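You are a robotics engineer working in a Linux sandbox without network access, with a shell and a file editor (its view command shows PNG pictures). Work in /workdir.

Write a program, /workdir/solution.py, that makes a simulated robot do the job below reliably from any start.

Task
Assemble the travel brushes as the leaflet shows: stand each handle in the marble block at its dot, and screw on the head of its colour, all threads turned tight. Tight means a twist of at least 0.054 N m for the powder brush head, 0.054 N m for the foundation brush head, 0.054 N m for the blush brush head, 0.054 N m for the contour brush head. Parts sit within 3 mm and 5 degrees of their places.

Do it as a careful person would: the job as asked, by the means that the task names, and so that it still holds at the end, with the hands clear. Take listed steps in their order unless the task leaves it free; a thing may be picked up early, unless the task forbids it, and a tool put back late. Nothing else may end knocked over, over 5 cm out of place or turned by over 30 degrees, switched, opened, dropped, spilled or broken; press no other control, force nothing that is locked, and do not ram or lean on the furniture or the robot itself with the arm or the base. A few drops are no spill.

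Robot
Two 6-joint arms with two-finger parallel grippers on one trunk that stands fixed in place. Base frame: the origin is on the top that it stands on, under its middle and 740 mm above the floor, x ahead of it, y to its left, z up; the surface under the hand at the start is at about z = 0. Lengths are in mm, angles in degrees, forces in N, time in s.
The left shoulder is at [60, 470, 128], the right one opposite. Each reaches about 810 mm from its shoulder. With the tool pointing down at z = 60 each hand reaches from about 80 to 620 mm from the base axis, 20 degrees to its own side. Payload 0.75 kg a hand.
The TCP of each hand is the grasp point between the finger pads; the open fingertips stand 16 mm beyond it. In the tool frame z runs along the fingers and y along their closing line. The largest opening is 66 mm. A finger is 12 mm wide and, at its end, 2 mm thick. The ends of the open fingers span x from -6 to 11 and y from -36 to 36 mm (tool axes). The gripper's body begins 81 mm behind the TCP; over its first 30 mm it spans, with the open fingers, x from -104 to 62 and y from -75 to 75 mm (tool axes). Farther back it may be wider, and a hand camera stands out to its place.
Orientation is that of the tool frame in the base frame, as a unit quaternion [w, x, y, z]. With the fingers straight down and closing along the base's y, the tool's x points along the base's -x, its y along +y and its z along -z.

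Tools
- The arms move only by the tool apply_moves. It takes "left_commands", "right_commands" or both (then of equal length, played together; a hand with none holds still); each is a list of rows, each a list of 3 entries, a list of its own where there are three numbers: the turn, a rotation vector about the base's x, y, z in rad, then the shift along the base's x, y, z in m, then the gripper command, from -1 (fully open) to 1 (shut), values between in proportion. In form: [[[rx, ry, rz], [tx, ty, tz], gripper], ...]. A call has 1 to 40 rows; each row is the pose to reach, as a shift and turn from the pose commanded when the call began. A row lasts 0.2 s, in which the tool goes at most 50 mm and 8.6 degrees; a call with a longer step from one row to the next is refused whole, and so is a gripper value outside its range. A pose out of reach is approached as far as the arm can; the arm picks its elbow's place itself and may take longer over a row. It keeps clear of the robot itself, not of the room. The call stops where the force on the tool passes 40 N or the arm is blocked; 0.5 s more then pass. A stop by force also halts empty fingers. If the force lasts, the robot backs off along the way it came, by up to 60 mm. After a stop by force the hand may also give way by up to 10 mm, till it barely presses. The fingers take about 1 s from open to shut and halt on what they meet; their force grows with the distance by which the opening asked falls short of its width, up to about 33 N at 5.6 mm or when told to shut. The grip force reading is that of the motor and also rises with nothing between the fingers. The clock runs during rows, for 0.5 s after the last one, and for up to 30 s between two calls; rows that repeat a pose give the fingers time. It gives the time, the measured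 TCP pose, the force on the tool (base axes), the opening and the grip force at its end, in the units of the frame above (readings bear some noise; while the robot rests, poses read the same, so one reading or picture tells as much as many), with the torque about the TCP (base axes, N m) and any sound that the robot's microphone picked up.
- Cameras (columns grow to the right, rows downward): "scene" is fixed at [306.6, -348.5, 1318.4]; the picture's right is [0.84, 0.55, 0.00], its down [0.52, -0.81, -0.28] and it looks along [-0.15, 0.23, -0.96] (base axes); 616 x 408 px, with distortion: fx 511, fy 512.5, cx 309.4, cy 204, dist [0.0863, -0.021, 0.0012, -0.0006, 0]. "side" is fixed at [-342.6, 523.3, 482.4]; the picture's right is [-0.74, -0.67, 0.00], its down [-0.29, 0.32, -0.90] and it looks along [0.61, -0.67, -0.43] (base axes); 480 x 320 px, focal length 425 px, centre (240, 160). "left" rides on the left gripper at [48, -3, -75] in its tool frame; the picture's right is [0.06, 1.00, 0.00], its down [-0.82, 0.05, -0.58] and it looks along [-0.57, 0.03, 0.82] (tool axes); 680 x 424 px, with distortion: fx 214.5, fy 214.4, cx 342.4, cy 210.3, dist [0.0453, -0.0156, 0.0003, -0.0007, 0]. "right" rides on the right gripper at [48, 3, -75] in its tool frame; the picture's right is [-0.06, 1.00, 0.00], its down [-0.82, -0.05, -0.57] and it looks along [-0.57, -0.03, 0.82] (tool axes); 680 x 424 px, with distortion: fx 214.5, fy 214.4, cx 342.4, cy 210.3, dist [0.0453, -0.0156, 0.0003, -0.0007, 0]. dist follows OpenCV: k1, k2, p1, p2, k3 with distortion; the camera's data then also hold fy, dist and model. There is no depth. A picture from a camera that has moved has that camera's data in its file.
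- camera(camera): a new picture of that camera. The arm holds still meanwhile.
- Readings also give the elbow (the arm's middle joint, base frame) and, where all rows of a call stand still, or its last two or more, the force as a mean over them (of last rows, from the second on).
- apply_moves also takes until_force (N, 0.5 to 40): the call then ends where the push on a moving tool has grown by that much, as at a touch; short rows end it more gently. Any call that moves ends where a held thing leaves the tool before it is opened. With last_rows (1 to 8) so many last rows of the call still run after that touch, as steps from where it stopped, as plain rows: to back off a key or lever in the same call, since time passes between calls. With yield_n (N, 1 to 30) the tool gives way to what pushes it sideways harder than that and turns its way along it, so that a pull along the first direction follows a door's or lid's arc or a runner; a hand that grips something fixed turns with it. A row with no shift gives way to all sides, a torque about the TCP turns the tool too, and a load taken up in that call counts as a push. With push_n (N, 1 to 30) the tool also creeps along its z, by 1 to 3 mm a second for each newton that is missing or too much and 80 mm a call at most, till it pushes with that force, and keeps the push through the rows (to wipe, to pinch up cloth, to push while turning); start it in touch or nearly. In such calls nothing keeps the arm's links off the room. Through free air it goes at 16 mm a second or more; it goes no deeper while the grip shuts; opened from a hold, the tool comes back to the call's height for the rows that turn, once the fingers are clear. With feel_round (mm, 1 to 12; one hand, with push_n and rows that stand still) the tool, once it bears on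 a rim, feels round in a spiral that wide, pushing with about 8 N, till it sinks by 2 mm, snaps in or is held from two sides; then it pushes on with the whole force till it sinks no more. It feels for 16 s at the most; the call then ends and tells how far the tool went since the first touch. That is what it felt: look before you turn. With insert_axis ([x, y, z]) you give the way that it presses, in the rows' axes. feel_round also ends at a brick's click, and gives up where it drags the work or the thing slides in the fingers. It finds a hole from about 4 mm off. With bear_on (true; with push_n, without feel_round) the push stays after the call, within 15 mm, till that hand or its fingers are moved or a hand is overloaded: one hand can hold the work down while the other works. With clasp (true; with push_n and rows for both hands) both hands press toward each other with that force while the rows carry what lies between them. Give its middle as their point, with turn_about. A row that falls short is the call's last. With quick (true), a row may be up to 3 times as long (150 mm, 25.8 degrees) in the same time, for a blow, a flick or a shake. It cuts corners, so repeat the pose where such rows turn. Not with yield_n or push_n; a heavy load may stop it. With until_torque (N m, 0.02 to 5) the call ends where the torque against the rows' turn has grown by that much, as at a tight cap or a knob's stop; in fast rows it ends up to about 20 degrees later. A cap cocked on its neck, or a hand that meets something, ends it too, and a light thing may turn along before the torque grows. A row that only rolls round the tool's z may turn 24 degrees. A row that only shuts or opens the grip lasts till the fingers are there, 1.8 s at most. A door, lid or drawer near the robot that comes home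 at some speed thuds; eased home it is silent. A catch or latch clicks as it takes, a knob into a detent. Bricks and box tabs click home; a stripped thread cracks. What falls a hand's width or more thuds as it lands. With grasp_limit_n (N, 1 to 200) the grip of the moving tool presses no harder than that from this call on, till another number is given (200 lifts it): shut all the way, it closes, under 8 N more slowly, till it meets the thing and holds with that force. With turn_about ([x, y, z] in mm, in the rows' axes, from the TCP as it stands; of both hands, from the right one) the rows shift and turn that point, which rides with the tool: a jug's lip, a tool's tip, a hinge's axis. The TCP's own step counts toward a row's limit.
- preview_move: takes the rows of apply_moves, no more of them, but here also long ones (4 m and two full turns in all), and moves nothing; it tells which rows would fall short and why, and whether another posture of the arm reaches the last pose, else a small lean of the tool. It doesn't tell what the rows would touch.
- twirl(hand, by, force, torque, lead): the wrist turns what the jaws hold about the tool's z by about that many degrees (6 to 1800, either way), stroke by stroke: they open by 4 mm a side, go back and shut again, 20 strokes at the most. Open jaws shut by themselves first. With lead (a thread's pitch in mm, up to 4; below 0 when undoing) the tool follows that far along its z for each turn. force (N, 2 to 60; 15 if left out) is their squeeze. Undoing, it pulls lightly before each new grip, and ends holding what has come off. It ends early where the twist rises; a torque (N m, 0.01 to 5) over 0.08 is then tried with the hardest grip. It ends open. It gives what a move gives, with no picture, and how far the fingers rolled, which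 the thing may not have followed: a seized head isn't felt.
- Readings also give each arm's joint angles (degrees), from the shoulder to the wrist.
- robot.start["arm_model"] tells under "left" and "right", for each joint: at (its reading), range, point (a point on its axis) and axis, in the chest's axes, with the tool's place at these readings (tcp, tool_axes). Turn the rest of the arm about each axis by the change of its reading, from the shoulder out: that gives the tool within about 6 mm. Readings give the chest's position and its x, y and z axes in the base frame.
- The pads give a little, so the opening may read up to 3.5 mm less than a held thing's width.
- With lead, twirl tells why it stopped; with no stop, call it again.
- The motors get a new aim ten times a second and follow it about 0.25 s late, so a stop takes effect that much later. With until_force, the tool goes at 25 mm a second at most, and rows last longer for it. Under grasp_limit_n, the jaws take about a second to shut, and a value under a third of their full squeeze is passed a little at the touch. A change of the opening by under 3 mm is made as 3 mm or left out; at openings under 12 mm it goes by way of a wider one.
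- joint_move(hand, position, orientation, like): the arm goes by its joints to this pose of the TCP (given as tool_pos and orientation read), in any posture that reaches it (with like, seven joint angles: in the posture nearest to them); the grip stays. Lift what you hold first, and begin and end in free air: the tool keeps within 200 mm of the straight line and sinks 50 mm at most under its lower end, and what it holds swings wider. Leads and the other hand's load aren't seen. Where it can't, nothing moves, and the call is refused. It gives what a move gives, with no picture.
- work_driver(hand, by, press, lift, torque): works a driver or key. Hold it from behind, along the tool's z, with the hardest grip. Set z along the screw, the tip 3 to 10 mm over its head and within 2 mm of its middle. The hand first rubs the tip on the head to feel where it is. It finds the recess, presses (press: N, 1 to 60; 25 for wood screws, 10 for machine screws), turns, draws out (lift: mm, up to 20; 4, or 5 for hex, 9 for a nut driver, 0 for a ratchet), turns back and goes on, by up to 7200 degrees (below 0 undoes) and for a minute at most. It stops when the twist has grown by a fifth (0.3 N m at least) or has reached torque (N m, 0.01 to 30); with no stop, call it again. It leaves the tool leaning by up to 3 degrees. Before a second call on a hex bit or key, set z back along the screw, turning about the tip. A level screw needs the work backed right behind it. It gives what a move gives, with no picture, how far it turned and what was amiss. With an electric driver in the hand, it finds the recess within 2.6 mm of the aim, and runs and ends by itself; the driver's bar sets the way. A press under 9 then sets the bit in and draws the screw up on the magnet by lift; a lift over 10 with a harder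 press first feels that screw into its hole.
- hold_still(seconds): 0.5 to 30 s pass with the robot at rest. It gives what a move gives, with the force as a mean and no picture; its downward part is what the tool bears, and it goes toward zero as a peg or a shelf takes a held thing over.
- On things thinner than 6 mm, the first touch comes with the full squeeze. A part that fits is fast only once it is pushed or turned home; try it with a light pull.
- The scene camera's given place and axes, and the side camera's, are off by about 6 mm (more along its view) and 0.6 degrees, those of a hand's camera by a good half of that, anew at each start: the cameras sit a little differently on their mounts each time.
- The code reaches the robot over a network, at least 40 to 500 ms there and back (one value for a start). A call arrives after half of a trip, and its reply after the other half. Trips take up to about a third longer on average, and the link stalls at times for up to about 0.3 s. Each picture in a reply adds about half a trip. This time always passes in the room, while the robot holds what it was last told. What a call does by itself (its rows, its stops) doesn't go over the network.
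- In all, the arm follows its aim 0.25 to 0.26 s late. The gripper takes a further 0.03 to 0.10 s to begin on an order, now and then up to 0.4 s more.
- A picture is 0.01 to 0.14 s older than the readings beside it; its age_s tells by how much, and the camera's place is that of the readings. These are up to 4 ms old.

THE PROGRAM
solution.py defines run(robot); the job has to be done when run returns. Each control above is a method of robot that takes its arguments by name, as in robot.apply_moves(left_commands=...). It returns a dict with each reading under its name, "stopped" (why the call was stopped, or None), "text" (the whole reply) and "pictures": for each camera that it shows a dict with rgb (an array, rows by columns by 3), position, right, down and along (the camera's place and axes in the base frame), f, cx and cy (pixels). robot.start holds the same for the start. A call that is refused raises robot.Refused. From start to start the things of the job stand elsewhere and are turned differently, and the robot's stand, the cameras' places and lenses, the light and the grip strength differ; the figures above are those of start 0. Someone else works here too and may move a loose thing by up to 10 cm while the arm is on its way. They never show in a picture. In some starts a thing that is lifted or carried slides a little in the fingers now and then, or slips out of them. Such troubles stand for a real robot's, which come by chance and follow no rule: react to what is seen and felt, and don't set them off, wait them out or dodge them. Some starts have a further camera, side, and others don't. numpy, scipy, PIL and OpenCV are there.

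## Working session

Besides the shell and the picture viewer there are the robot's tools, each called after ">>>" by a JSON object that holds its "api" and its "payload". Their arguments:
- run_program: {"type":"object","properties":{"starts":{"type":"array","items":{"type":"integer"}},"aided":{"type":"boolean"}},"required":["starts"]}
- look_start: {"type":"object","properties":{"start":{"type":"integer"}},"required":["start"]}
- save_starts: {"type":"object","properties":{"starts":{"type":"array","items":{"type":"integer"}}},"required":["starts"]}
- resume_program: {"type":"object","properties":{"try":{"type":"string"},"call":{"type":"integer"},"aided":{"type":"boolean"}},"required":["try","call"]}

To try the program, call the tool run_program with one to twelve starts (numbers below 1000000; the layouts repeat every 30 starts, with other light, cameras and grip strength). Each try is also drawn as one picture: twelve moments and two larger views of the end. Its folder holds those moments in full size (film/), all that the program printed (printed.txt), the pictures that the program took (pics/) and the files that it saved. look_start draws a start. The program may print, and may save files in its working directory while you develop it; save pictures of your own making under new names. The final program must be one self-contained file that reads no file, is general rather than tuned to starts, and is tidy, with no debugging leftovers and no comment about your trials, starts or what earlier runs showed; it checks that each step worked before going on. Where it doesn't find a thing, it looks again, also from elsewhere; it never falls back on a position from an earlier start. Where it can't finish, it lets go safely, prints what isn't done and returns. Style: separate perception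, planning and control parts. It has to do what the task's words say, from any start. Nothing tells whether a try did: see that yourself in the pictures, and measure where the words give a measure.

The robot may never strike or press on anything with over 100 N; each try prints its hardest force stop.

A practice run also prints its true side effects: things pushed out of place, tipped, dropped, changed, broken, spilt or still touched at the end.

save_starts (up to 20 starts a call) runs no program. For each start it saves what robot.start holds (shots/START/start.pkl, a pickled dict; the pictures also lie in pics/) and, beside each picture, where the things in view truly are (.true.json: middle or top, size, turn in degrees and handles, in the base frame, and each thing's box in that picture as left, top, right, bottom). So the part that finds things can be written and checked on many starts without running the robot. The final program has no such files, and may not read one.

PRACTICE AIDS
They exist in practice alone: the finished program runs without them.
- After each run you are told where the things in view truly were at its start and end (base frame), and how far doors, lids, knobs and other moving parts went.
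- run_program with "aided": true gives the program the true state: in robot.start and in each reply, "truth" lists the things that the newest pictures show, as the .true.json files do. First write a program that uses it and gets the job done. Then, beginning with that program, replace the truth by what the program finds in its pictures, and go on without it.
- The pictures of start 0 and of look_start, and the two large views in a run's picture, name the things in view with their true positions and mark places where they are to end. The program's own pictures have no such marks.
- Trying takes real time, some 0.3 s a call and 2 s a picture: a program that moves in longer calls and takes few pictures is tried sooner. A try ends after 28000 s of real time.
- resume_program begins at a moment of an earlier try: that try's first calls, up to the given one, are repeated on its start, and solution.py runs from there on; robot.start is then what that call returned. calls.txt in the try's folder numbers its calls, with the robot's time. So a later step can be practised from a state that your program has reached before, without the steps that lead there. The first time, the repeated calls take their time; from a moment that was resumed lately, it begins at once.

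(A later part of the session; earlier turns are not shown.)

```bash
cd /workdir; cat src/a_geometry.py src/a_zdev.py src/c_parts.py src/g_table.py src/i_kinematics.py
```

```text
"""Assemble the travel brushes: stand each handle in its socket, then screw its head on.

Lengths are in mm. Angles are in radians unless a name says degrees. Poses are 4 x 4 matrices.
"""
from contextlib import suppress
from functools import cached_property
from itertools import chain, islice

import cv2
import numpy as np
from scipy.optimize import least_squares, lsq_linear
from scipy.spatial.distance import cdist
from scipy.spatial.transform import Rotation


class Trouble(Exception):
    """A step did not work out."""


class Stopped(Trouble):
    """The robot ended a move early."""


# ======================================================================================
# Geometry
# ======================================================================================

X, Y, Z = np.eye(3)
DOWN = np.diag([-1.0, 1.0, -1.0])
rad = np.radians


def unit(v):
    v = np.asarray(v, float)
    return v / np.maximum(np.linalg.norm(v, axis=-1, keepdims=True), 1e-9)


def wrap(angle, period=2 * np.pi):
    return (angle + period / 2) % period - period / 2


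def rot(vector):
    return cv2.Rodrigues(np.array(vector, float))[0]


def rotvec(matrix):
    return Rotation.from_matrix(matrix[:3, :3]).as_rotvec()


def nearest_rotation(matrix):
    u, _, vt = np.linalg.svd(matrix)
    return u @ vt


def pose(rotation=None, position=(0, 0, 0)):
    T = np.eye(4)
    if rotation is not None:
        T[:3, :3] = rotation
    T[:3, 3] = position
    return T


def flat_pose(x, y, z, yaw):
    return pose(rot(Z * yaw), (x, y, z))


def inverse(T):
    return pose(T[:3, :3].T, -T[:3, :3].T @ T[:3, 3])


def apply(T, points):
    return np.asarray(points, float) @ T[:3, :3].T + T[:3, 3]


def shifted(T, shift):
    return pose(T[:3, :3], T[:3, 3] + shift)


def twist(six):
    """The pose with this shift (first three) and rotation vector (last three)."""
    return pose(rot(six[3:]), six[:3])


def untwist(T):
    return np.r_[T[:3, 3], rotvec(T)]


def heading(vector):
    return np.arctan2(vector[1], vector[0])


def turn_onto(a, b):
    """The least rotation that takes direction a to direction b."""
    axis = np.cross(a, b)
    return rot(unit(axis) * np.arctan2(np.linalg.norm(axis), np.dot(a, b)))


def downward(yaw, pitch=0.0):
    """A tool that points down, then leans its fingers toward the side that has no camera."""
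    return rot(Z * yaw) @ rot(-Y * pitch) @ DOWN


def ring(radius, count, z=0.0):
    a = np.arange(count) * 2 * np.pi / count
    return np.c_[radius * np.cos(a), radius * np.sin(a), np.full(count, z)]
import pickle, atexit  #DEV
_DEV = {"t": 0.0, "n": 0, "views": []}  #DEV
np.set_printoptions(precision=2, suppress=True, linewidth=220)  #DEV
def clock(reply):  #DEV
    _DEV["t"] = max(_DEV["t"], reply["time"])  #DEV
def note(*args, level=1):  #DEV
    with open("log.txt", "a") as f: print(f"{_DEV['t']:.0f}" + " " * level, *[round(float(a), 2) if isinstance(a, (float, np.floating)) else a for a in args], file=f)  #DEV
def keep(arm, view):  #DEV
    _DEV["n"] += 1; view.number = _DEV["n"]  #DEV
    rgb = np.round(255 * view.light ** (1 / 2.2)).astype(np.uint8)  #DEV
    pickle.dump(dict(png=cv2.imencode(".png", rgb)[1], hand=arm.hand, parts=[(type(p).__name__, p.colour, p.pose, p.doubt, p.in_place) for p in arm.planner.table.parts], block=arm.planner.table.block, held=str(arm.held), other=(arm.other.tool, arm.other.opening), camera=view.camera, tool=view.tool, opening=arm.opening, joints=view.joints, t=_DEV["t"], focal=view.focal, centre=view.centre, lens=view.lens, white=view.white), open(f"v{view.number:03d}.pkl", "wb"))  #DEV
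    note("view", view.number, arm.hand, view.tool[:3, 3], arm.opening, level=2)  #DEV
class Counting:  #DEV
    def __init__(self, robot, calls=0): self.robot, self.calls, self.start, self.Refused = robot, calls, robot.start, robot.Refused  #DEV
    def __getattr__(self, name):  #DEV
        self.calls += 1; return getattr(self.robot, name)  #DEV
def checkpoint(job, name):  #DEV
    class P(pickle.Pickler):  #DEV
        def persistent_id(self, o): return "robot" if o is job.robot else o.__name__ if isinstance(o, type) and globals().get(o.__name__) is o else None  #DEV
    for arm in job.arms: arm.reply = {k: v for k, v in arm.reply.items() if k != "pictures"}  #DEV
    with open(f"ck_{name}.pkl", "wb") as f: P(f).dump((job, dict(_DEV), job.robot.calls))  #DEV
    note("CHECKPOINT", name, "call", job.robot.calls)  #DEV
def restore(robot, data):  #DEV
    import io, base64, zlib  #DEV
    counting = Counting(robot)  #DEV
    class U(pickle.Unpickler):  #DEV
        def persistent_load(self, name): return counting if name == "robot" else globals()[name]  #DEV
    job, dev, counting.calls = U(io.BytesIO(zlib.decompress(base64.b64decode(data)))).load(); _DEV.update(dev)  #DEV
    return job  #DEV
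def truths(reply):  #DEV
    tr = reply.get("truth", []); return {t["name"]: t for t in (tr if isinstance(tr, list) else tr["things"])}  #DEV
def true_name(part): return part.colour + " brush handle" if isinstance(part, Handle) else dict(pink="powder", teal="foundation", black="blush", purple="contour")[part.colour] + " brush head"  #DEV
def tell(reply, *parts):  #DEV
    for part in parts:  #DEV
        t = truths(reply).get(true_name(part)); t and note("TRUE", part, t["centre"], t["yaw"], t["tilt"], t.get("foot_top_z"))  #DEV
def record(arm, kind, before, path):  #DEV
    with open("moves.pkl", "ab") as f: pickle.dump(dict(hand=arm.hand, kind=kind, t=_DEV["t"], before=before, path=path[-3:], count=len(path), aim=arm.aim, reached=arm.joints, load=arm.kinematics.leverage(arm.joints)), f)  #DEV
# ======================================================================================
# The things of the job, and the hand
# ======================================================================================

COLOURS = ("pink", "teal", "black", "purple")           # in the order of the block's dots
LEAFLET_ORDER = ("teal", "pink", "purple", "black")
ABSORBS = {"pink": Y, "teal": X, "black": np.ones(3) / 3, "purple": Y}
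GREY = np.ones(3) / 3

# The block's frame lies in the middle of its top face, x along the sockets.
BLOCK_HALF = (118.0, 30.0)
BLOCK_TOP = 36.0
SOCKET_HALF = 8.75
SOCKETS = {colour: X * (k - 1.5) * 62.0 for k, colour in enumerate(COLOURS)}
SOCKET_DEPTH = 27.7
DOT_OFFSET = -19.0 * Y
DOT_RADIUS = 6.5

# The leaflet's frame lies in the middle of its lower edge, x toward its back.
LEAFLET_HALF = 210.0
LEAFLET_RISE = np.array([153.0, 0.0, 265.0])

# A part's frame lies in the middle of its foot, z along its axis.
HANDLE_HALF = 8.0
HANDLE_BODY = 70.0
COLLAR_RADIUS = 7.75
COLLAR_TOP = 78.0
HANDLE_LENGTH = 85.0
STUD_LEAD_IN = 3.2          # how far a head sinks onto the stud before the thread begins
THREAD_TURN = 6 * np.pi
HEAD_RADIUS = 10.35
BAND_TOP = 12.7
FERRULE_RADIUS = 10.8
FERRULE_TOP = 27.4
HEAD_LENGTH = {"pink": 57.0, "teal": 52.0, "black": 50.0, "purple": 45.0}

# A finger's outline in the tool frame, with y counted from its pad.
FINGER_OUTLINE = np.array([[14.9, 17.1, -18.0], [8.6, 0.1, 16.7], [-1.5, -0.2, 15.8], [-19.3, 4.8, -32.0]])
FINGER_HULLS = (
    np.array([[8.6, 0, 16.7], [-1.5, 0, 15.8], [20, 31, -46], [17, 5, -42], [-30, 7, -60], [-30, 31, -60]]),
    np.array([[17, 5, -41], [23, 9, -43], [23, 70, -43], [28, 9, -56], [-30, 7, -60], [-30, 70, -60],
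              [-20, 7, -85], [-20, 70, -85]]))
FULL_OPENING = 66.0
FINGERTIP = 16.0


def box_corners(low, high):
    return np.array([[x, y, z] for x in (low[0], high[0]) for y in (low[1], high[1]) for z in (low[2], high[2])],
                    float)


def finger_points(points, opening, side):
    return (points + Y * opening / 2) * [1, side, 1]


def rounded_square(half, radius, z):
    corners = ring(radius, 16, z) @ rot(Z * np.pi / 16)
    return corners + np.sign(corners) * [half - radius, half - radius, 0]


def cylinder(radius, bottom, top):
    return np.vstack([ring(radius, 32, bottom), ring(radius, 32, top)])


BODY = np.vstack([rounded_square(5.3, 1.0, 0.0), rounded_square(7.85, 2.8, 3.4),
                  rounded_square(7.85, 2.8, 67.9), rounded_square(6.7, 1.5, HANDLE_BODY)])
COLLAR = cylinder(COLLAR_RADIUS, HANDLE_BODY, COLLAR_TOP)
STUD = np.vstack([cylinder(3.65, COLLAR_TOP, HANDLE_LENGTH - 1.4), ring(2.3, 32, HANDLE_LENGTH)])
BAND = np.vstack([ring(9.85, 32, 0.0), ring(HEAD_RADIUS, 32, BAND_TOP)])
FERRULE = np.vstack([ring(HEAD_RADIUS, 32, BAND_TOP), ring(FERRULE_RADIUS, 32, FERRULE_TOP)])
BRISTLES = {colour: np.vstack([ring(9.5, 16, FERRULE_TOP), ring(13.0, 16, length - 12), ring(8.0, 16, length)])
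            for colour, length in HEAD_LENGTH.items()}


class Part:
    """A handle or a head, and what is known of it."""

    def __init__(self, colour):
        self.colour = colour
        self.pose = None
        self.doubt = None
        self.last_pose = None
        self.in_place = False
        self.done = False

    def __str__(self):
        return f"the {self.colour} {type(self).__name__.lower()}"

    @property
    def standing(self):
        return self.pose[2, 2] > 0.7

    @property
    def seat(self):
        """Where its foot is to end, in the block's frame."""
        return SOCKETS[self.colour] + Z * self.seat_height

    @property
    def middle(self):
        return apply(self.pose, Z * self.length / 2)

    def forget(self):
        if self.pose is not None:
            self.last_pose, self.pose = self.pose, None


class Handle(Part):
    radius = HANDLE_HALF
    length = HANDLE_LENGTH
    seat_height = -SOCKET_DEPTH
    metal = (HANDLE_BODY, COLLAR_TOP)
    lying_heights, standing_heights = (19.0, 10.0, BLOCK_TOP + 8), (2.0,)
    top_grip, passing_grip, side_grip, top_lean = 61.0, 61.0, 24.0, rad(20)
    square, packed_standing, packed_side = True, False, "left"

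    @property
    def paint(self):
        """From where to where along the handle its paint can be seen."""
        return SOCKET_DEPTH if self.in_place else 0.0, HANDLE_BODY

    @property
    def bodies(self):
        return [np.maximum(BODY, (-np.inf, -np.inf, self.paint[0])), COLLAR, STUD]


class Head(Part):
    radius = HEAD_RADIUS
    seat_height = COLLAR_TOP - SOCKET_DEPTH
    paint, metal = (0.0, BAND_TOP), (BAND_TOP, FERRULE_TOP)
    lying_heights, standing_heights = (13.0, BLOCK_TOP + 11), (3.0, BLOCK_TOP + 1)
    top_grip, passing_grip, side_grip, top_lean = 21.0, 28.0, 4.0, 0.0
    square, packed_standing, packed_side = False, True, "right"
    turned = 0.0

    @property
    def length(self):
        return HEAD_LENGTH[self.colour]

    @property
    def bodies(self):
        return [BAND, FERRULE, BRISTLES[self.colour]]
# ======================================================================================
# Perception: the leaflet, and free room on the table
# ======================================================================================


def find_leaflet(views):
    """The leaflet's pose, from the step between the wood and its white lower border."""
    foot = np.linspace(-0.95, 0.95, 14)[:, None] * LEAFLET_HALF * Y
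    sides = np.array([s * LEAFLET_HALF * Y + share * LEAFLET_RISE for s in (-1, 1) for share in (0.1, 0.25, 0.4)])
    inward = np.vstack([np.tile(unit(LEAFLET_RISE), (len(foot), 1)), -np.sign(sides) * Y])
    border = np.vstack([foot, sides])
    paleness = [np.log(view.light[..., 2] + 0.02) - 0.6 * np.log(view.light[..., 0] + 0.02) for view in views]

    def score(feet, yaw, width):
        total, count = 0.0, 4.0
        for view, pale in zip(views, paleness):
            inside, outside = (view.project(feet + (border + s * width * inward) @ rot(Z * yaw).T) for s in (1, -1))
            seen = view.shows(inside) & view.shows(outside)
            total = total + (np.clip(sample(pale, inside) - sample(pale, outside), -0.5, 0.5) * seen).sum(1)
            count = count + seen.sum(1)
        return total / count

    best = np.array([430.0, -30.0, 0.0])
    for spans, count, width in (((150, 260, rad(30)), 21, 16.0), ((20, 40, rad(4)), 11, 8.0)):
        xs, ys, yaws = (middle + np.linspace(-span, span, count) for middle, span in zip(best, spans))
        feet = np.stack([*np.meshgrid(xs, ys), np.zeros((count, count))], -1).reshape(-1, 1, 3)
        scores = np.array([score(feet, yaw, width) for yaw in yaws])
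        turn, place = np.unravel_index(scores.argmax(), scores.shape)
        best = np.r_[feet[place, 0, :2], yaws[turn]]
    note("leaflet", best, scores.max())  #DEV
    return flat_pose(*best[:2], 0.0, best[2]) if scores.max() > 0.12 else None


def bare_spots(view, cell=5.0):
    """Places between the arms, each with the radius of the bare wood around it."""
    xs, ys = np.arange(20, 420, cell), np.arange(-240, 280, cell)
    plan, valid = view.plan_view(xs, ys, 0.0)
    level = np.log(plan + 0.01) / 2.2
    tones = np.dstack([level[..., 0] - level[..., 1], level[..., 2] - level[..., 1], level[..., 1]])
    warm = valid & (tones[..., 1] <= np.percentile(tones[..., 1], 50))
    off = np.abs(tones - np.median(tones[warm], axis=0)) / [0.07, 0.11, 0.5]
    bare = np.pad(valid & (off.max(-1) < 1), 1).astype(np.uint8)
    radii = cv2.distanceTransform(bare, cv2.DIST_L2, 5)[1:-1, 1:-1] * cell
    return np.stack([*np.meshgrid(xs, ys), np.zeros_like(radii)], -1).reshape(-1, 3), radii.ravel()
# ======================================================================================
# Planning: the arm's kinematics
# ======================================================================================

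MOVING_JOINTS = [0, 1, 3, 4, 5, 6]
TURN_WEIGHT = np.array([1, 1, 1, 200, 200, 200.0])


class Kinematics:
    """One arm as its motors read it."""

    def __init__(self, model, chest):
        self.home = rad(np.array(model["at"])[MOVING_JOINTS])
        self.limits = rad(np.array(model["range"])[MOVING_JOINTS])
        self.points = np.array(model["point"])[MOVING_JOINTS] + chest
        self.axes = unit(np.array(model["axis"])[MOVING_JOINTS])
        self.tool = pose(nearest_rotation(np.array(model["tool_axes"]).T), np.array(model["tcp"]) + chest)
        self.shoulder = self.points[1]

    def chain(self, q):
        """The tool's pose, and each joint's axis and a point on it."""
        R, t = np.eye(3), np.zeros(3)
        axes, points = np.empty((6, 3)), np.empty((6, 3))
        for j in range(6):
            axes[j], points[j] = R @ self.axes[j], R @ self.points[j] + t
            R = R @ rot(self.axes[j] * (q[j] - self.home[j]))
            t = points[j] - R @ self.points[j]
        return pose(R, t) @ self.tool, axes, points

    def forward(self, q):
        return self.chain(q)[0]

    def jacobian(self, q, point=(0, 0, 0)):
        """The tool's pose, and how a point of the tool shifts and turns with each joint."""
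        T, axes, points = self.chain(q)
        return T, np.vstack([np.cross(axes, apply(T, point) - points).T, axes.T])

    def solve(self, goal, seed):
        """The joints nearest to the seed that put the tool at the goal, or None."""
        q = np.array(seed, float)
        for _ in range(60):
            T, J = self.jacobian(q)
            error = pose_error(goal, T) * TURN_WEIGHT
            if np.abs(error).max() < 0.005:
                return q
            J = J * TURN_WEIGHT[:, None]
            step = np.linalg.solve(J.T @ J + 4 * np.eye(6), J.T @ error)
            q += step * min(1.0, 0.3 / np.abs(step).max())
        return None

    def leverage(self, q):
        """Rough gravity load on each joint, in N m."""
        T, axes, points = self.chain(q)
        centres = np.vstack([(points[1:5] + points[2:6]) / 2, apply(T, [-10, 0, -100])])
        weights = np.array([7.8, 4.9, 3.9, 1.5, 6.9])
        load = np.zeros(6)
        for j in range(1, 6):
            moment = weights[j - 1:] @ (centres[j - 1:] - points[j])
            load[j] = (moment[0] * axes[j, 1] - moment[1] * axes[j, 0]) / 1000
        return load


def pose_error(goal, T):
    """Shift and turn, in base axes, that take pose T to the goal."""
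    return np.r_[goal[:3, 3] - T[:3, 3], rotvec(goal[:3, :3] @ T[:3, :3].T)]
```

```bash
cd /workdir; cat src/j_planning.py src/k_grips.py src/l_places.py
```

```text
# ======================================================================================
# Planning: what stands where, and clear ways between
# ======================================================================================

SIDE = {"left": 1, "right": -1}
ELBOW_ROOM = {"left": 595.0, "right": 670.0}        # how far to its side an upper arm may lean back
POST = (np.array([0.0, 0.0, 0.0]), np.array([-110.0, 0.0, 450.0]), 45.0)
TRAVEL_HEIGHT = 125.0


def dotted(*corners, spacing=14.0):
    """Points along a chain of straight lines."""
    corners = np.array(corners, float)
    return np.vstack([np.linspace(a, b, int(np.linalg.norm(b - a) / spacing) + 2)
                      for a, b in zip(corners, corners[1:])])


FINGER_POINTS = np.vstack([
    dotted([8.6, 1, 16.5], [15, 17, -18], [20, 31, -46], [22, 42, -46], [22, 42, -81]),
    dotted([-1.5, 1, 16], [-19, 17, -32], [-30, 31, -60], [-30, 42, -60], [-30, 42, -81])])
PALM_POINTS = np.vstack(
    [dotted([-104, s * 35, z], [-40, s * 75, z], [30, s * 75, z], [69, s * 25, z], [69, 0, z])
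     for s in (-1, 1) for z in (-81, -120)]
    + [dotted([-104, y, -81], [60, y, -81]) for y in (-30, 0, 30)]
    + [dotted([66, -22, -62], [66, 22, -62]), ring(40, 8, -160), ring(40, 8, -200)])


def capsule_distance(points, a, b, radius):
    share = np.clip((points - a) @ (b - a) / ((b - a) @ (b - a)), 0, 1)
    return np.linalg.norm(points - a - share[:, None] * (b - a), axis=1) - radius


def box_distance(excess):
    return np.linalg.norm(np.maximum(excess, 0), axis=1) + np.minimum(excess.max(1), 0)


class Table:
    """The things on the table, as last seen."""

    def __init__(self):
        self.block = None
        self.leaflet = None
        self.handles = {colour: Handle(colour) for colour in LEAFLET_ORDER}
        self.heads = {colour: Head(colour) for colour in LEAFLET_ORDER}
        self.parts = [*self.handles.values(), *self.heads.values()]

    def place_of(self, part):
        """The pose in which a part is to end."""
        return self.block @ pose(None, part.seat)

    def set_block(self, block):
        self.block = block
        for part in self.parts:
            if part.in_place:
                part.pose = self.place_of(part)

    def may_hold(self, places):
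        """Which of these places are on the table or on the block, and not behind the leaflet."""
        possible = (np.abs(places[:, :2] - (260, 0)) < (300, 520)).all(1)
        local = apply(inverse(self.block), places)
        possible &= (np.abs(local[:, :2]) < BLOCK_HALF).all(1) == (places[:, 2] > BLOCK_TOP)
        if self.leaflet is not None:
            local = apply(inverse(self.leaflet), places)
            possible &= (local[:, 0] < 5) | (np.abs(local[:, 1]) > LEAFLET_HALF + local[:, 0])
        return possible

    def distance(self, points, ignore=()):
        """How near these points come to anything."""
        distances = [points[:, 2], capsule_distance(points, *POST)]
        if self.block is not None:
            local = apply(inverse(self.block), points)
            distances.append(box_distance(np.c_[np.abs(local[:, :2]) - BLOCK_HALF, local[:, 2]]))
        if self.leaflet is not None:
            local = apply(inverse(self.leaflet), points)
            distances.append(box_distance(np.c_[local @ unit(np.cross(LEAFLET_RISE, Y)),
                                                np.abs(local[:, 1]) - LEAFLET_HALF, local[:, 2] - LEAFLET_RISE[2]]))
        for part in self.parts:
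            T = part.last_pose if part.pose is None else part.pose
            if T is not None and part not in ignore:
                ends = apply(T, [Z * 8, Z * (part.length - 8)])
                distances.append(capsule_distance(points, *ends, part.radius + 2))
        return min(distance.min() for distance in distances)


def hand_points(opening):
    return np.vstack([PALM_POINTS] + [finger_points(FINGER_POINTS, opening, side) for side in (-1, 1)])


def swing(start, goal):
    """Joint readings evenly from one posture to another."""
    count = int(np.max(np.abs(goal - start) / rad([4, 4, 5, 7, 7, 7]))) + 1
    return [start + (goal - start) * k / count for k in range(1, count + 1)]


class Planner:
    """Finds postures and routes for one arm that keep clear of the table's things and of the other hand."""

    def __init__(self, arm):
        self.arm, self.table = arm, arm.table

    def posture(self, goal, seed=None, roll_slack=0.0):
        """Joint readings for a true pose of the tool, or None. The wrist may fall short by `roll_slack`."""
        limits = self.arm.kinematics.limits + rad([[2, -2], [2, -2], [10, -2], [2, -2], [3, -3], [2, -2]])
        if seed is None:
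            side = SIDE[self.arm.hand]
            bearing = -side * heading(goal[:3, 3] - self.arm.kinematics.shoulder)
            seed = np.r_[bearing, rad([5, 95, 0, 80]), wrap(bearing + side * heading(-goal[:3, 0]))]
        q = self.arm.model.solve(goal, seed)
        if q is None:
            return None
        q[5] = wrap(q[5])
        within = np.clip(q, *limits.T)
        return within if np.all(np.abs(within - q) <= [0, 0, 0, 0, 0, roll_slack]) else None

    def shape(self, opening=None):
        """Points of the hand and of what it holds, in the tool frame."""
        arm = self.arm
        points = hand_points(arm.opening if opening is None else opening)
        if arm.held is not None:
            rims = [ring(arm.held.radius, 6, z) for z in np.linspace(0, arm.held.length, 5)]
            points = np.vstack([points, apply(arm.hold, np.vstack(rims))])
        return points

    def clearance(self, q, shape, ignore=(), other_hand=True):
        """The least gap between the arm in this posture and anything else; also its tool and lowest point."""
        arm, other = self.arm, self.arm.other
        tool = arm.model.tool(q)
        points = apply(tool, shape)
        back = 15 * np.cos(q[1]) - 310 * np.sin(q[1])
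        elbow = abs(arm.kinematics.shoulder[1]) + back * np.sin(q[0]) + 45 * abs(np.cos(q[0]))
        gap = min(self.table.distance(points, [*ignore, arm.held, other.held]), ELBOW_ROOM[arm.hand] - elbow)
        if other_hand:
            other_tool = other.tool
            if np.linalg.norm(tool[:3, 3] - other_tool[:3, 3]) < 450:
                gap = min(gap, cdist(points, apply(other_tool, hand_points(other.opening))).min() - 5)
        return gap, tool[:3, 3], points[:, 2].min()

    def assess(self, tools, opening, ignore=(), roll_slack=0.0):
        """Over these poses of the hand: the elbow's least bend, the least gap, and the wrist's greatest roll."""
        postures = [self.posture(tool, None, roll_slack) for tool in tools]
        if any(q is None for q in postures):
            return 0.0, -np.inf, np.inf
        gap = min(self.clearance(q, hand_points(opening), ignore, False)[0] for q in postures)
        return min(q[2] for q in postures), gap, max(abs(q[5]) for q in postures)

    def detours(self, q):
        """Postures from which this one is well approached."""
        tool = self.arm.model.tool(q)
        outward = unit((tool[:3, 3] - self.arm.kinematics.shoulder) * [1, 1, 0])
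        across = np.cross(Z, outward)
        found = [q]
        for up, out, aside, lean in ((45, 0, 0, 0), (110, 0, 0, 0), (70, 45, 0, 0), (140, 90, 0, 0), (45, 0, 0, 15),
                                     (110, 0, 0, 30), (10, -20, 80, 0), (10, -20, -80, 0)):
            goal = pose(rot(-across * rad(lean)) @ tool[:3, :3], tool[:3, 3] + Z * up + outward * out + across * aside)
            via = self.posture(goal, q, rad(10))
            if via is not None and abs(via[5] - q[5]) < 1:
                found.append(via)
        return found

    def route(self, goal):
        """A clear path of joint readings to this posture. It keeps high between its ends."""
        start, shape = self.arm.joints, self.shape()
        ends = [self.clearance(q, shape) for q in (start, goal)]
        least = min(ends[0][0], ends[1][0], 8.0) - 3.0
        legs = {}

        def leg(a, b):
            key = a.tobytes() + b.tobytes()
            if key not in legs:
                path, shortfall = swing(a, b), 0.0
                for q in path:
                    gap, place, low = self.clearance(q, shape)
                    wanted = min(25.0, *(end[0] + 0.2 * np.linalg.norm(place - end[1]) for end in ends))
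                    height = min(TRAVEL_HEIGHT, *(end[2] + 0.7 * np.linalg.norm((place - end[1])[:2]) for end in ends))
                    shortfall = max(shortfall, wanted - gap, (height - low) / 4, np.inf if gap < least else 0)
                    if shortfall == np.inf:
                        break
                legs[key] = (path if np.any(a != b) else [], shortfall)
            return legs[key]

        def length(stops):
            return sum(len(swing(a, b)) for a, b in zip(stops, stops[1:]))

        best, best_cost = None, np.inf
        arrivals = self.detours(goal)
        for stops in sorted(([start, a, b, goal] for a in self.detours(start) for b in arrivals), key=length):
            if length(stops) >= best_cost:
                break
            paths, shortfalls = zip(*(leg(a, b) for a, b in zip(stops, stops[1:])))
            cost = length(stops) + 3 * max(shortfalls)
            if cost < best_cost:
                best, best_cost = sum(paths, []), cost
        if best is None:
            raise Trouble(f"the {self.arm.hand} arm has no clear way")
        note("route", self.arm.hand, len(best), best_cost, [round(e[0], 1) for e in ends], np.degrees(goal), level=2)  #DEV
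        return best or [goal]

    def vantage(self, target, yaw, pitch, distance, least_gap=20.0):
        """The posture whose camera sees the target clear of the fingers, or None."""
        R = downward(yaw, pitch)
        q = self.posture(pose(R, target - R @ (np.array([48.0, 0, -75]) + unit([-0.25, 0, 1]) * distance)))
        return q if q is not None and self.clearance(q, self.shape())[0] >= least_gap else None
# ======================================================================================
# Planning: grips
# ======================================================================================

SIDE_GRIP_POINT = np.array([3.0, 0.0, 10.5])
EASY_BEND = rad(43)         # an elbow that is straighter than this steers poorly


def side_grip(part, lean):
    """The tool's pose for taking a lying part near its foot, with the camera toward its top."""
    R = downward(heading(-part.pose[:3, 2]), lean)
    return pose(R, apply(part.pose, Z * part.side_grip) - R @ SIDE_GRIP_POINT)


def top_grip(part, T, yaw, height):
    """The tool's pose for taking an upright part from above, as near to this yaw as its faces allow."""
    if part.square:
        yaw += wrap(heading(T[:3, 0]) - yaw, np.pi / 2)
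    return pose(turn_onto(Z, T[:3, 2]) @ downward(yaw, part.top_lean), apply(T, Z * height))


def backed(tool, back, aside=0.0):
    """A tool pose drawn back along its fingers, and shifted toward its camera's side."""
    return tool @ pose(None, (aside, 0.0, -back))


def is_from_above(hold):
    return hold[2, 2] < -0.72


def offering(hand, hold):
    """The pose in which a hand offers a part upright to the other, and joint readings near it."""
    side = SIDE[hand]
    level = np.c_[Z, -side * X, -side * Y]
    R = turn_onto(level @ hold[:3, 2], Z) @ level
    return pose(R, np.array([240.0, -side * 90.0, 200.0]) - R @ hold[:3, 3]), rad([63, 18, 107, 138, 43, 33])


def plan_side_grip(arm, part):
    """How far this arm leans its tool to take a lying part, or None."""
    for lean in rad([0, 7, 14, 20]):
        bend, gap, _ = arm.planner.assess([backed(side_grip(part, lean), 55)], 38, [part], roll_slack=rad(6))
        if bend > 0.7 * EASY_BEND and gap > 15:
            return lean
    return None


def plan_top_grip(arm, part, T):
    """The yaw at which this arm best takes a part that stands in pose T, or None."""
    best, best_merit = None, -np.inf
    for yaw in rad(np.arange(0, 360, 90 if part.square else 30)):
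        grip = top_grip(part, T, yaw, part.top_grip)
        stations = [backed(grip, 62, 50), backed(grip, 45), backed(grip, 15)]
        bend, gap, roll = arm.planner.assess(stations, 46, [part])
        merit = min(gap, 14) + 30 * min(bend, rad(55)) - 2 * roll
        if bend > 0.7 * EASY_BEND and gap > 1 and roll < rad(160) and merit > best_merit:
            best, best_merit = yaw, merit
    return best


def resting_grip(part, hold, spot, yaw):
    """The tool's pose that has the held part standing or lying at this spot."""
    upright = is_from_above(hold)
    R = downward(yaw, part.top_lean if upright else 0.0)
    axis = R @ hold[:3, 2]
    R = turn_onto(axis, Z if upright else unit(axis * [1, 1, 0])) @ R
    point = apply(hold, Z * (0.0 if upright else part.length / 2))
    return pose(R, spot + Z * (0.0 if upright else part.radius) - R @ point)


def plan_put_down(arm, spots, radii, taker=None):
    """A bare spot and a yaw for putting down what the arm holds, within the taker's reach if there is one."""
    part, hold = arm.held, arm.hold
    needed = 30.0 if is_from_above(hold) else part.length / 2 + 20
    reach = np.max([np.linalg.norm(spots - one.kinematics.shoulder, axis=1) for one in (arm, taker or arm)], axis=0)
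    costs = np.where(radii >= needed, np.maximum(reach, 505) - np.minimum(radii, needed + 55), np.inf)
    outward = heading(-arm.kinematics.shoulder + X * 200)
    while costs.min() < np.inf:
        spot = spots[costs.argmin()]
        costs[np.linalg.norm(spots - spot, axis=1) < 25] = np.inf
        for yaw in outward + rad([0, 45, -45, 90, -90]) if arm.table.distance(spot[None] + Z * 50) > 35 else ():
            grip = resting_grip(part, hold, spot, yaw)
            bend, gap, _ = arm.planner.assess([shifted(grip, Z * 20), backed(grip, 60)], 44)
            if bend > EASY_BEND and gap > 12 and (taker is None or plan_top_grip(taker, part, grip @ hold) is not None):
                return spot, yaw
    raise Trouble(f"there is no free spot for {part}")
# ======================================================================================
# Planning: putting parts in their places
# ======================================================================================

WORKING_OPENING = 30.0


class SocketPlan:
    """Tool poses for standing a handle in its socket, with the hand at one yaw."""

    TILT = rad(12)
    EXTREMES = ((35, -2, TILT), (0, 2, TILT), (-SOCKET_DEPTH, 0, 0))
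    TURNS = ((90, 0), (-90, 5), (0, 10), (180, 10))

    def __init__(self, table, handle, yaw, way):
        self.table, self.handle, self.yaw, self.way = table, handle, yaw, way

    def tool(self, hold, height, aside=0.0, tilt=0.0):
        """The tool's pose that has the butt this high over the block's top.

        With a tilt, one corner of the butt is lowest. `aside` shifts the butt toward that corner, and most
        along the pads, where its place is least sure.
        """
        mouth = self.table.block @ pose(None, SOCKETS[self.handle.colour])
        ahead = np.round(mouth[:3, :3].T @ rot(Z * self.yaw) @ X)
        across = self.way * np.cross(Z, ahead)
        place = mouth @ pose(rot(np.cross(Z, ahead + across) * tilt), (1.6 * ahead + across) * aside + Z * height)
        tools = [place @ pose(rot(Z * k * np.pi / 2)) @ inverse(hold) for k in range(4)]
        return min(tools, key=lambda tool: abs(wrap(heading(-tool[:3, 0]) - self.yaw)))

    def offset(self, point):
        """Where a point is from the socket's mouth."""
        return apply(inverse(self.table.block), point) - SOCKETS[self.handle.colour]


class StudPlan:
    """Tool poses for setting a head on its handle's stud, with the hand at one yaw."""

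    TILT = rad(12)
    OFF_CENTRE = 6.5            # at this offset the stud meets the foot beside its bore
    EXTREMES = ((22, 0, 0), (5, 2, TILT), (-4, -5, TILT))
    TURNS = ((90, 0), (-90, 5))

    def __init__(self, table, head, yaw, way):
        self.table, self.handle, self.yaw = table, table.handles[head.colour], yaw
        self.ahead, self.across = rot(Z * yaw) @ X, way * rot(Z * yaw) @ Y
        self.lead = 0.0         # how far ahead to aim, against the arm's drift

    @property
    def tip(self):
        return apply(self.handle.pose, Z * HANDLE_LENGTH)

    def tool(self, hold, height, aside=0.0, tilt=0.0):
        """The tool's pose that has the head's foot this high over the stud's tip.

        With a tilt, the foot is lowest by one finger; `aside` shifts it toward that finger.
        """
        R = downward(self.yaw)
        R = rot(np.cross(Z, self.across) * tilt) @ turn_onto(R @ hold[:3, 2], self.table.block[:3, 2]) @ R
        return pose(R, self.tip + Z * height + self.across * aside + self.ahead * self.lead - R @ hold[:3, 3])

    def offset(self, point):
        """Where a point is from the stud's tip: ahead, across and up."""
        return np.array([self.ahead, self.across, Z]) @ (point - self.tip)


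def plan_placing(arm, part, hold=None):
    """This arm's best plan for putting the part in its place, and the least bend of its elbow in it."""
    if hold is None:
        hold = inverse(top_grip(part, pose(), 0.0, part.top_grip))
    kind = SocketPlan if isinstance(part, Handle) else StudPlan
    best, best_merit = (None, 0.0), -np.inf
    for turn, dislike in kind.TURNS:
        for way in (1, -1):
            plan = kind(arm.table, part, heading(arm.table.block[:3, 0]) + rad(turn), way)
            bend, gap, roll = arm.planner.assess([plan.tool(hold, *stop) for stop in kind.EXTREMES],
                                                 2 * part.radius, [part, plan.handle])
            merit = np.degrees(min(bend, rad(58)) + bend / 20) + min(gap, 8) - dislike
            if bend > 0 and gap > -2 and roll < rad(165) and merit > best_merit:
                best, best_merit = (plan, bend), merit
    return best


def choose_placers(arms, part):
    """The arms that are fit to put the part in its place."""
    bends = [plan_placing(arm, part)[1] for arm in arms]
    note("bends", part, np.degrees(bends))  #DEV
    placers = [arm for arm, bend in zip(arms, bends) if bend > 0 and bend >= min(EASY_BEND, max(bends) - rad(6))]
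    if not placers:
        raise Trouble(f"no arm reaches the place of {part}")
    return placers


def turning_grip(table, head, yaw):
    """The tool's pose for turning a head that is on its stud."""
    return top_grip(head, table.place_of(head), yaw, head.top_grip + 1.0)


def plan_stroke(arm, head):
    """The last joint's readings at the start and the end of the longest clear clockwise stroke."""
    way = -np.sign(arm.kinematics.chain(arm.joints)[1][5, 2])
    rolls = way * rad(np.arange(-160, 161, 10))
    shape, ignore = hand_points(WORKING_OPENING), [head, arm.table.handles[head.colour]]
    clear = [arm.planner.clearance(np.r_[arm.joints[:5], roll], shape, ignore)[0] > -1 for roll in rolls]
    spans = [(last - first, first, last) for first in range(len(rolls)) for last in range(first + 8, len(rolls))
             if all(clear[first:last + 1])]
    if not spans:
        raise Trouble(f"there is no room to turn {head}")
    _, first, last = max(spans)
    return rolls[first], rolls[last]
```

```bash
cd /workdir; cat src/m_arm.py src/o_take.py
```

```text
# ======================================================================================
# Control: one arm
# ======================================================================================


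def read_pose(reply, hand):
    w, x, y, z = reply[hand + "_orientation"]
    return pose(Rotation.from_quat([x, y, z, w]).as_matrix(), reply[hand + "_tool_pos"])


def blend(a, b, share):
    step = pose_error(b, a) * share
    return pose(rot(step[3:]) @ a[:3, :3], a[:3, 3] + step[:3])


class Arm:
    """Moves one arm to true poses, allowing for the sag and friction of its joints."""

    def __init__(self, robot, hand, table):
        self.robot, self.hand, self.table = robot, hand, table
        self.kinematics = Kinematics(robot.start["arm_model"][hand], np.array(robot.start["chest position"]))
        self.model = ArmModel(self.kinematics)
        self.planner = Planner(self)
        self.other = None
        self.grip = -1.0
        self.held, self.hold = None, None
        self.read(robot.start)
        self.aim = self.joints.copy()
        self.slack = np.zeros(6)
        self.parked = False
        self.given_mounts = []
        self.white = np.ones(3)

    # ---- readings

    def read(self, reply):
        q = rad(np.array(reply[self.hand + "_joint angles"])[MOVING_JOINTS])
        T, J = self.kinematics.jacobian(q)
        self.read_pose = read_pose(reply, self.hand)
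        weights = np.r_[np.full(3, 1 / 0.1), np.full(3, 1 / rad(0.06))]
        system = np.vstack([J * weights[:, None], np.eye(6) / rad(0.05)])
        error = np.r_[pose_error(self.read_pose, T) * weights, np.zeros(6)]
        self.joints = q + np.linalg.lstsq(system, error, rcond=None)[0]
        self.opening = reply[self.hand + "_opening"]
        self.twist = reply[self.hand + "_torque"][2]
        if self.held is not None:
            self.held.pose = self.tool @ self.hold
        self.reply = reply  #DEV
        clock(reply)  #DEV

    @property
    def tool(self):
        return self.model.tool(self.joints)

    def grips(self, part):
        return abs(self.opening - (2 * part.radius - 1.3)) < 3.3

    def picture(self):
        view = View(self.robot.camera(camera=self.hand)["pictures"][self.hand])
        self.given_mounts.append(inverse(self.read_pose) @ view.camera)
        first = self.given_mounts[0]
        given = first @ twist(np.median([untwist(inverse(first) @ m) for m in self.given_mounts], axis=0))
        T, J = self.kinematics.jacobian(self.joints)
        error = pose_error(view.camera @ inverse(given), T)
        system = np.vstack([J * TURN_WEIGHT[:, None], np.eye(6) * 20])
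        view.joints = self.joints + np.linalg.lstsq(system, np.r_[error * TURN_WEIGHT, np.zeros(6)], rcond=None)[0]
        return view

    def look(self):
        """A new picture, with the true pose of its camera and the fingers masked."""
        view = self.picture()
        view.tool = self.model.tool(view.joints)
        view.camera = view.tool @ self.model.mount()
        view.hidden = view.outline_mask(finger_hulls(view.tool, self.opening))
        view.white = self.white
        keep(self, view)  #DEV
        return view

    # ---- rows

    def friction(self, q):
        """The middle and half width of the band in which each joint ignores its aim."""
        load = self.kinematics.leverage(q)
        middle = rad([0, -0.186 * load[1], -0.094 - 0.066 * load[2], -0.1 * load[3], -0.1 * load[4], 0])
        half = rad([0.12, 0.4 + 0.097 * abs(load[1]), 0.33, 0.1, 0.2, 0.15])
        return middle, half

    def split(self, start, end):
        """Joint aims from one to another, no farther apart than a row can go."""
        step = pose_error(self.kinematics.forward(end), self.kinematics.forward(start))
        if np.all(end[:5] == start[:5]):
            short = abs(end[5] - start[5]) < rad(23)
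        else:
            short = np.linalg.norm(step[:3]) < 47 and np.linalg.norm(step[3:]) < rad(8.3)
        return [end] if short else self.split(start, (start + end) / 2) + self.split((start + end) / 2, end)

    def play(self, aims, **options):
        """Send these joint aims as rows."""
        self.parked = False
        poses = [aim for start, end in zip([self.aim, *aims], aims) for aim in self.split(start, end)]
        for first in range(0, len(poses), 40):
            start = self.kinematics.forward(self.aim)
            steps = [pose_error(self.kinematics.forward(aim), start) for aim in poses[first:first + 40]]
            rows = [[step[3:].tolist(), (step[:3] / 1000).tolist(), self.grip] for step in steps]
            reply = self.robot.apply_moves(**{self.hand + "_commands": rows}, **options)
            before = self.aim - self.joints
            turned = self.joints
            self.aim = poses[first:first + 40][-1]
            self.read(reply)
            half = self.friction(self.joints)[1]
            self.slack = np.clip(self.slack + self.aim - self.joints - before, -half, half)
            moved = self.joints - turned
            self.slack += (np.sign(moved) * half - self.slack) * ramp(np.abs(moved), rad(0.06), rad(0.16))
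            if reply["stopped"]:
                note("STOPPED", self.hand, reply["stopped"][:110], reply[self.hand + "_contact_force"], np.degrees(self.joints))  #DEV
                self.take_aim()
                raise Stopped(f"the {self.hand} arm {reply['stopped']}")

    def aims_for(self, path, push=0.85):
        """Aims that lead each joint by its friction, so that it follows the path of joint readings."""
        aims, last, lead = [], self.joints, np.zeros(6)
        for q in path:
            middle, half = self.friction(q)
            if np.any(q != last):
                lead = np.tanh((q - last) / rad(0.04))
            aims.append(q + middle + push * half * lead)
            last = q
        return aims

    def take_aim(self):
        """Give the motors the present posture as their aim, so that the aim is known exactly."""
        aim = self.joints + self.friction(self.joints)[0]
        goal = self.kinematics.forward(aim)
        x, y, z, w = Rotation.from_matrix(goal[:3, :3]).as_quat().tolist()
        like = np.insert(np.degrees(aim), 2, 0.0).tolist()
        self.aim, self.slack = self.joints.copy(), np.zeros(6)
        try:
            self.read(self.robot.joint_move(hand=self.hand, position=goal[:3, 3].tolist(), orientation=[w, x, y, z],
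                                            like=like))
        except self.robot.Refused:
            note("TAKE AIM REFUSED")  #DEV
            return
        self.aim = aim

    # ---- moves

    def line(self, start, seed, goal, step):
        """Joint readings along a straight line."""
        change = pose_error(goal, start)
        count = int(max(np.linalg.norm(change[:3]) / step, np.linalg.norm(change[3:]) / rad(7))) + 1
        path = []
        for k in range(1, count + 1):
            seed = self.model.solve(blend(start, goal, k / count), seed)
            if seed is None:
                raise Trouble(f"the {self.hand} arm does not reach")
            path.append(seed)
        return path

    def follow(self, path, rest=1, **options):
        before = self.joints  #DEV
        self.play(self.aims_for(path + path[-1:] * rest), **options)
        record(self, "follow", before, path)  #DEV
        if len(path) > 1:
            self.slack = np.tanh((path[-1] - path[-2]) / rad(0.04)) * self.friction(self.joints)[1]

    def move(self, goal, step=30.0, rest=1, **options):
        self.follow(self.line(self.tool, self.joints, goal, step), rest, **options)

    def pass_through(self, goals, step):
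        path, start = [self.joints], self.tool
        for goal in goals:
            path, start = path + self.line(start, path[-1], goal, step), goal
        self.follow(path[1:])

    def travel(self, q):
        if q is None:
            raise Trouble(f"the {self.hand} arm does not reach")
        self.follow(self.planner.route(q))

    def park(self):
        if not self.parked:
            side = SIDE[self.hand]
            self.travel(self.planner.posture(pose(downward(rad(-20 * side)), (330, 370 * side, 215))))
            self.parked = True

    def miss(self, goal, point=(0, 0, 0)):
        """The shift of this point of the tool, and the turn, that are left to the goal, in the tool's axes."""
        tool = self.tool
        return (np.array([apply(goal, point) - apply(tool, point), pose_error(goal, tool)[3:]]) @ tool[:3, :3]).ravel()

    def nudge(self, goal, point, wrist_only):
        """A short step, made as a change of the present aims. The wrist's joints stick the least."""
        T, J = self.kinematics.jacobian(self.joints + self.model.correction(self.joints), point)
        J, miss = np.kron(np.eye(2), T[:3, :3].T) @ J, self.miss(goal, point)
        if wrist_only:
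            change = np.r_[0, 0, 0, np.linalg.lstsq(J[[0, 1, 5], 3:], miss[[0, 1, 5]], rcond=None)[0]]
        else:
            change = np.linalg.lstsq(J, miss, rcond=None)[0]
        middle, half = self.friction(self.joints)
        lead = self.aim - self.joints - middle
        slack = np.clip(np.clip(self.slack, lead - rad(0.3), lead + rad(0.3)), -half, half)
        take_up = (np.sign(change) * half - slack) * ramp(np.abs(change), rad(0.02), rad(0.08))
        before = self.joints  #DEV
        self.play([self.aim + change + 0.85 * take_up])
        record(self, "wrist" if wrist_only else "settle", before, [before + change])  #DEV
        note("nudge", self.hand, "w" * int(wrist_only), miss[:3], self.miss(goal, point) * [1, 1, 1, 57.3, 57.3, 57.3], level=2)  #DEV

    def settle(self, goal, point=(0, 0, 0), across=0.5, along=2.5, tries=5):
        """Work off what friction leaves of the way to the goal, for one point of the tool."""
        for _ in range(tries):
            miss = self.miss(goal, point)
            sideways = np.hypot(*miss[:2])
            if sideways < across and abs(miss[2]) < along:
                break
            if np.linalg.norm(miss[:3]) > 20 or np.linalg.norm(miss[3:]) > rad(10):
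                self.move(goal)
            else:
                self.nudge(goal, point, sideways < 4.0 and abs(miss[2]) < along)

    def roll_to(self, angle, step=rad(22), **options):
        """Turn the last joint alone."""
        count = int(abs(angle - self.aim[5]) / step) + 1
        self.play([np.r_[self.aim[:5], a] for a in np.linspace(self.aim[5], angle, count + 1)[1:]], **options)

    def plan_opening(self, opening):
        """The fingers go to this opening during the next move."""
        self.grip = float(np.clip(1 - 2 * opening / FULL_OPENING, -1, 1))

    def set_opening(self, opening, **options):
        """Move the fingers while the arm comes to rest where it is."""
        self.plan_opening(opening)
        self.play([self.joints + self.friction(self.joints)[0]] * 3, **options)
# ======================================================================================
# Control: taking and putting down
# ======================================================================================

FULL_SQUEEZE = 200


def shut_on(arm, part):
    arm.set_opening(0.0, grasp_limit_n=FULL_SQUEEZE)
    note("grip", arm.hand, part, arm.opening)  #DEV
    if not arm.grips(part):
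        raise Trouble(f"the fingers missed {part}")
    hold = inverse(arm.tool) @ part.pose
    axis = unit(hold[:3, 2] * [1, 0, 1])
    R = turn_onto(hold[:3, 2], axis) @ hold[:3, :3]
    if part.square:
        R = R @ rot(Z * wrap(heading(R.T @ Y), np.pi / 2))
    note("hold before centring", hold[:3, 3], hold[:3, 2], level=2)  #DEV
    arm.held, arm.hold = part, pose(R, hold[:3, 3] * [1, 0, 1])
    part.doubt = part.doubt + spread(0.3, 0.3)


def let_go(arm, opening, back):
    arm.set_opening(opening)
    arm.held = None
    arm.move(backed(arm.tool, back), step=15)


def take_lying(arm, part, lean):
    arm.other.park()
    arm.plan_opening(FULL_OPENING)
    arm.travel(arm.planner.posture(backed(side_grip(part, lean), 55), None, rad(6)))
    recognise(arm, part)
    arm.plan_opening(2 * part.radius + 22)
    arm.move(backed(side_grip(part, lean), 25))
    see_part(arm, part, 0.5)
    arm.move(side_grip(part, lean), step=10)
    arm.settle(side_grip(part, lean), across=1.2, along=1.5, tries=3)
    shut_on(arm, part)
    arm.move(backed(arm.tool, 35), step=12)
    see_held(arm, arm.look())


def close_in(arm, part, yaw, height, stations):
    """Come up to an upright part by way of these stations, looking at each, and grip it from above."""
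    arm.plan_opening(2 * part.radius + 27)
    for station in stations:
        arm.move(backed(top_grip(part, part.pose, yaw, height), *station), step=15)
        see_part(arm, part, 0.4)
    arm.move(top_grip(part, part.pose, yaw, height), step=12)
    see_part(arm, part, 0.3)
    arm.settle(top_grip(part, part.pose, yaw, height), across=0.7)
    shut_on(arm, part)


def take_standing(arm, part, yaw):
    arm.other.park()
    arm.plan_opening(FULL_OPENING)
    arm.travel(arm.planner.posture(backed(top_grip(part, part.pose, yaw, part.top_grip), 62, 50)))
    recognise(arm, part)
    close_in(arm, part, yaw, part.top_grip, [(45, 0)])
    arm.move(shifted(arm.tool, Z * 16), step=5)
    arm.move(shifted(arm.tool, Z * 45))
    see_held(arm, arm.look())


def hand_over(giver, taker):
    """The giver, which holds a part by its foot, offers it upright; the taker grips it from above."""
    part, yaw = giver.held, rad(90) * SIDE[giver.hand]
    taker.park()
    giver.travel(giver.planner.posture(*offering(giver.hand, giver.hold)))
    see_held(giver, giver.look())
    giver.settle(offering(giver.hand, giver.hold)[0], across=5, along=5, tries=2)
    giver.held = None
    try:
        taker.plan_opening(FULL_OPENING)
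        first = backed(top_grip(part, part.pose, yaw, part.passing_grip), 15 if part.square else 40, 70)
        taker.travel(taker.planner.posture(first))
        see_part(taker, part, 7.0)
        close_in(taker, part, yaw, part.passing_grip, [(3 if part.square else 15, 32)])
    except Trouble:
        giver.held = part
        raise
    let_go(giver, 2 * part.radius + 24, 70)
    see_held(taker, taker.look())


def put_down(arm, scene, taker=None):
    """Stand or lay what the arm holds on the bare table."""
    part = arm.held
    spot, yaw = plan_put_down(arm, *bare_spots(scene), taker)
    note("put down", part, spot, np.degrees(yaw))  #DEV
    arm.travel(arm.planner.posture(resting_grip(part, arm.hold, spot + Z * 30, yaw)))
    see_held(arm, arm.look())
    for depth in (3.0, 7.0, 11.0):
        goal = resting_grip(part, arm.hold, spot - Z * depth, yaw)
        arm.move(goal, step=6)
        note("down", arm.tool[2, 3] - goal[2, 3] - depth, arm.reply[arm.hand + "_contact_force"])  #DEV
        if arm.tool[2, 3] - goal[2, 3] > 2.8:
            break
    let_go(arm, 2 * part.radius + 22, 60)
    part.doubt = resting_doubt(part, part.pose, 2.0)
```

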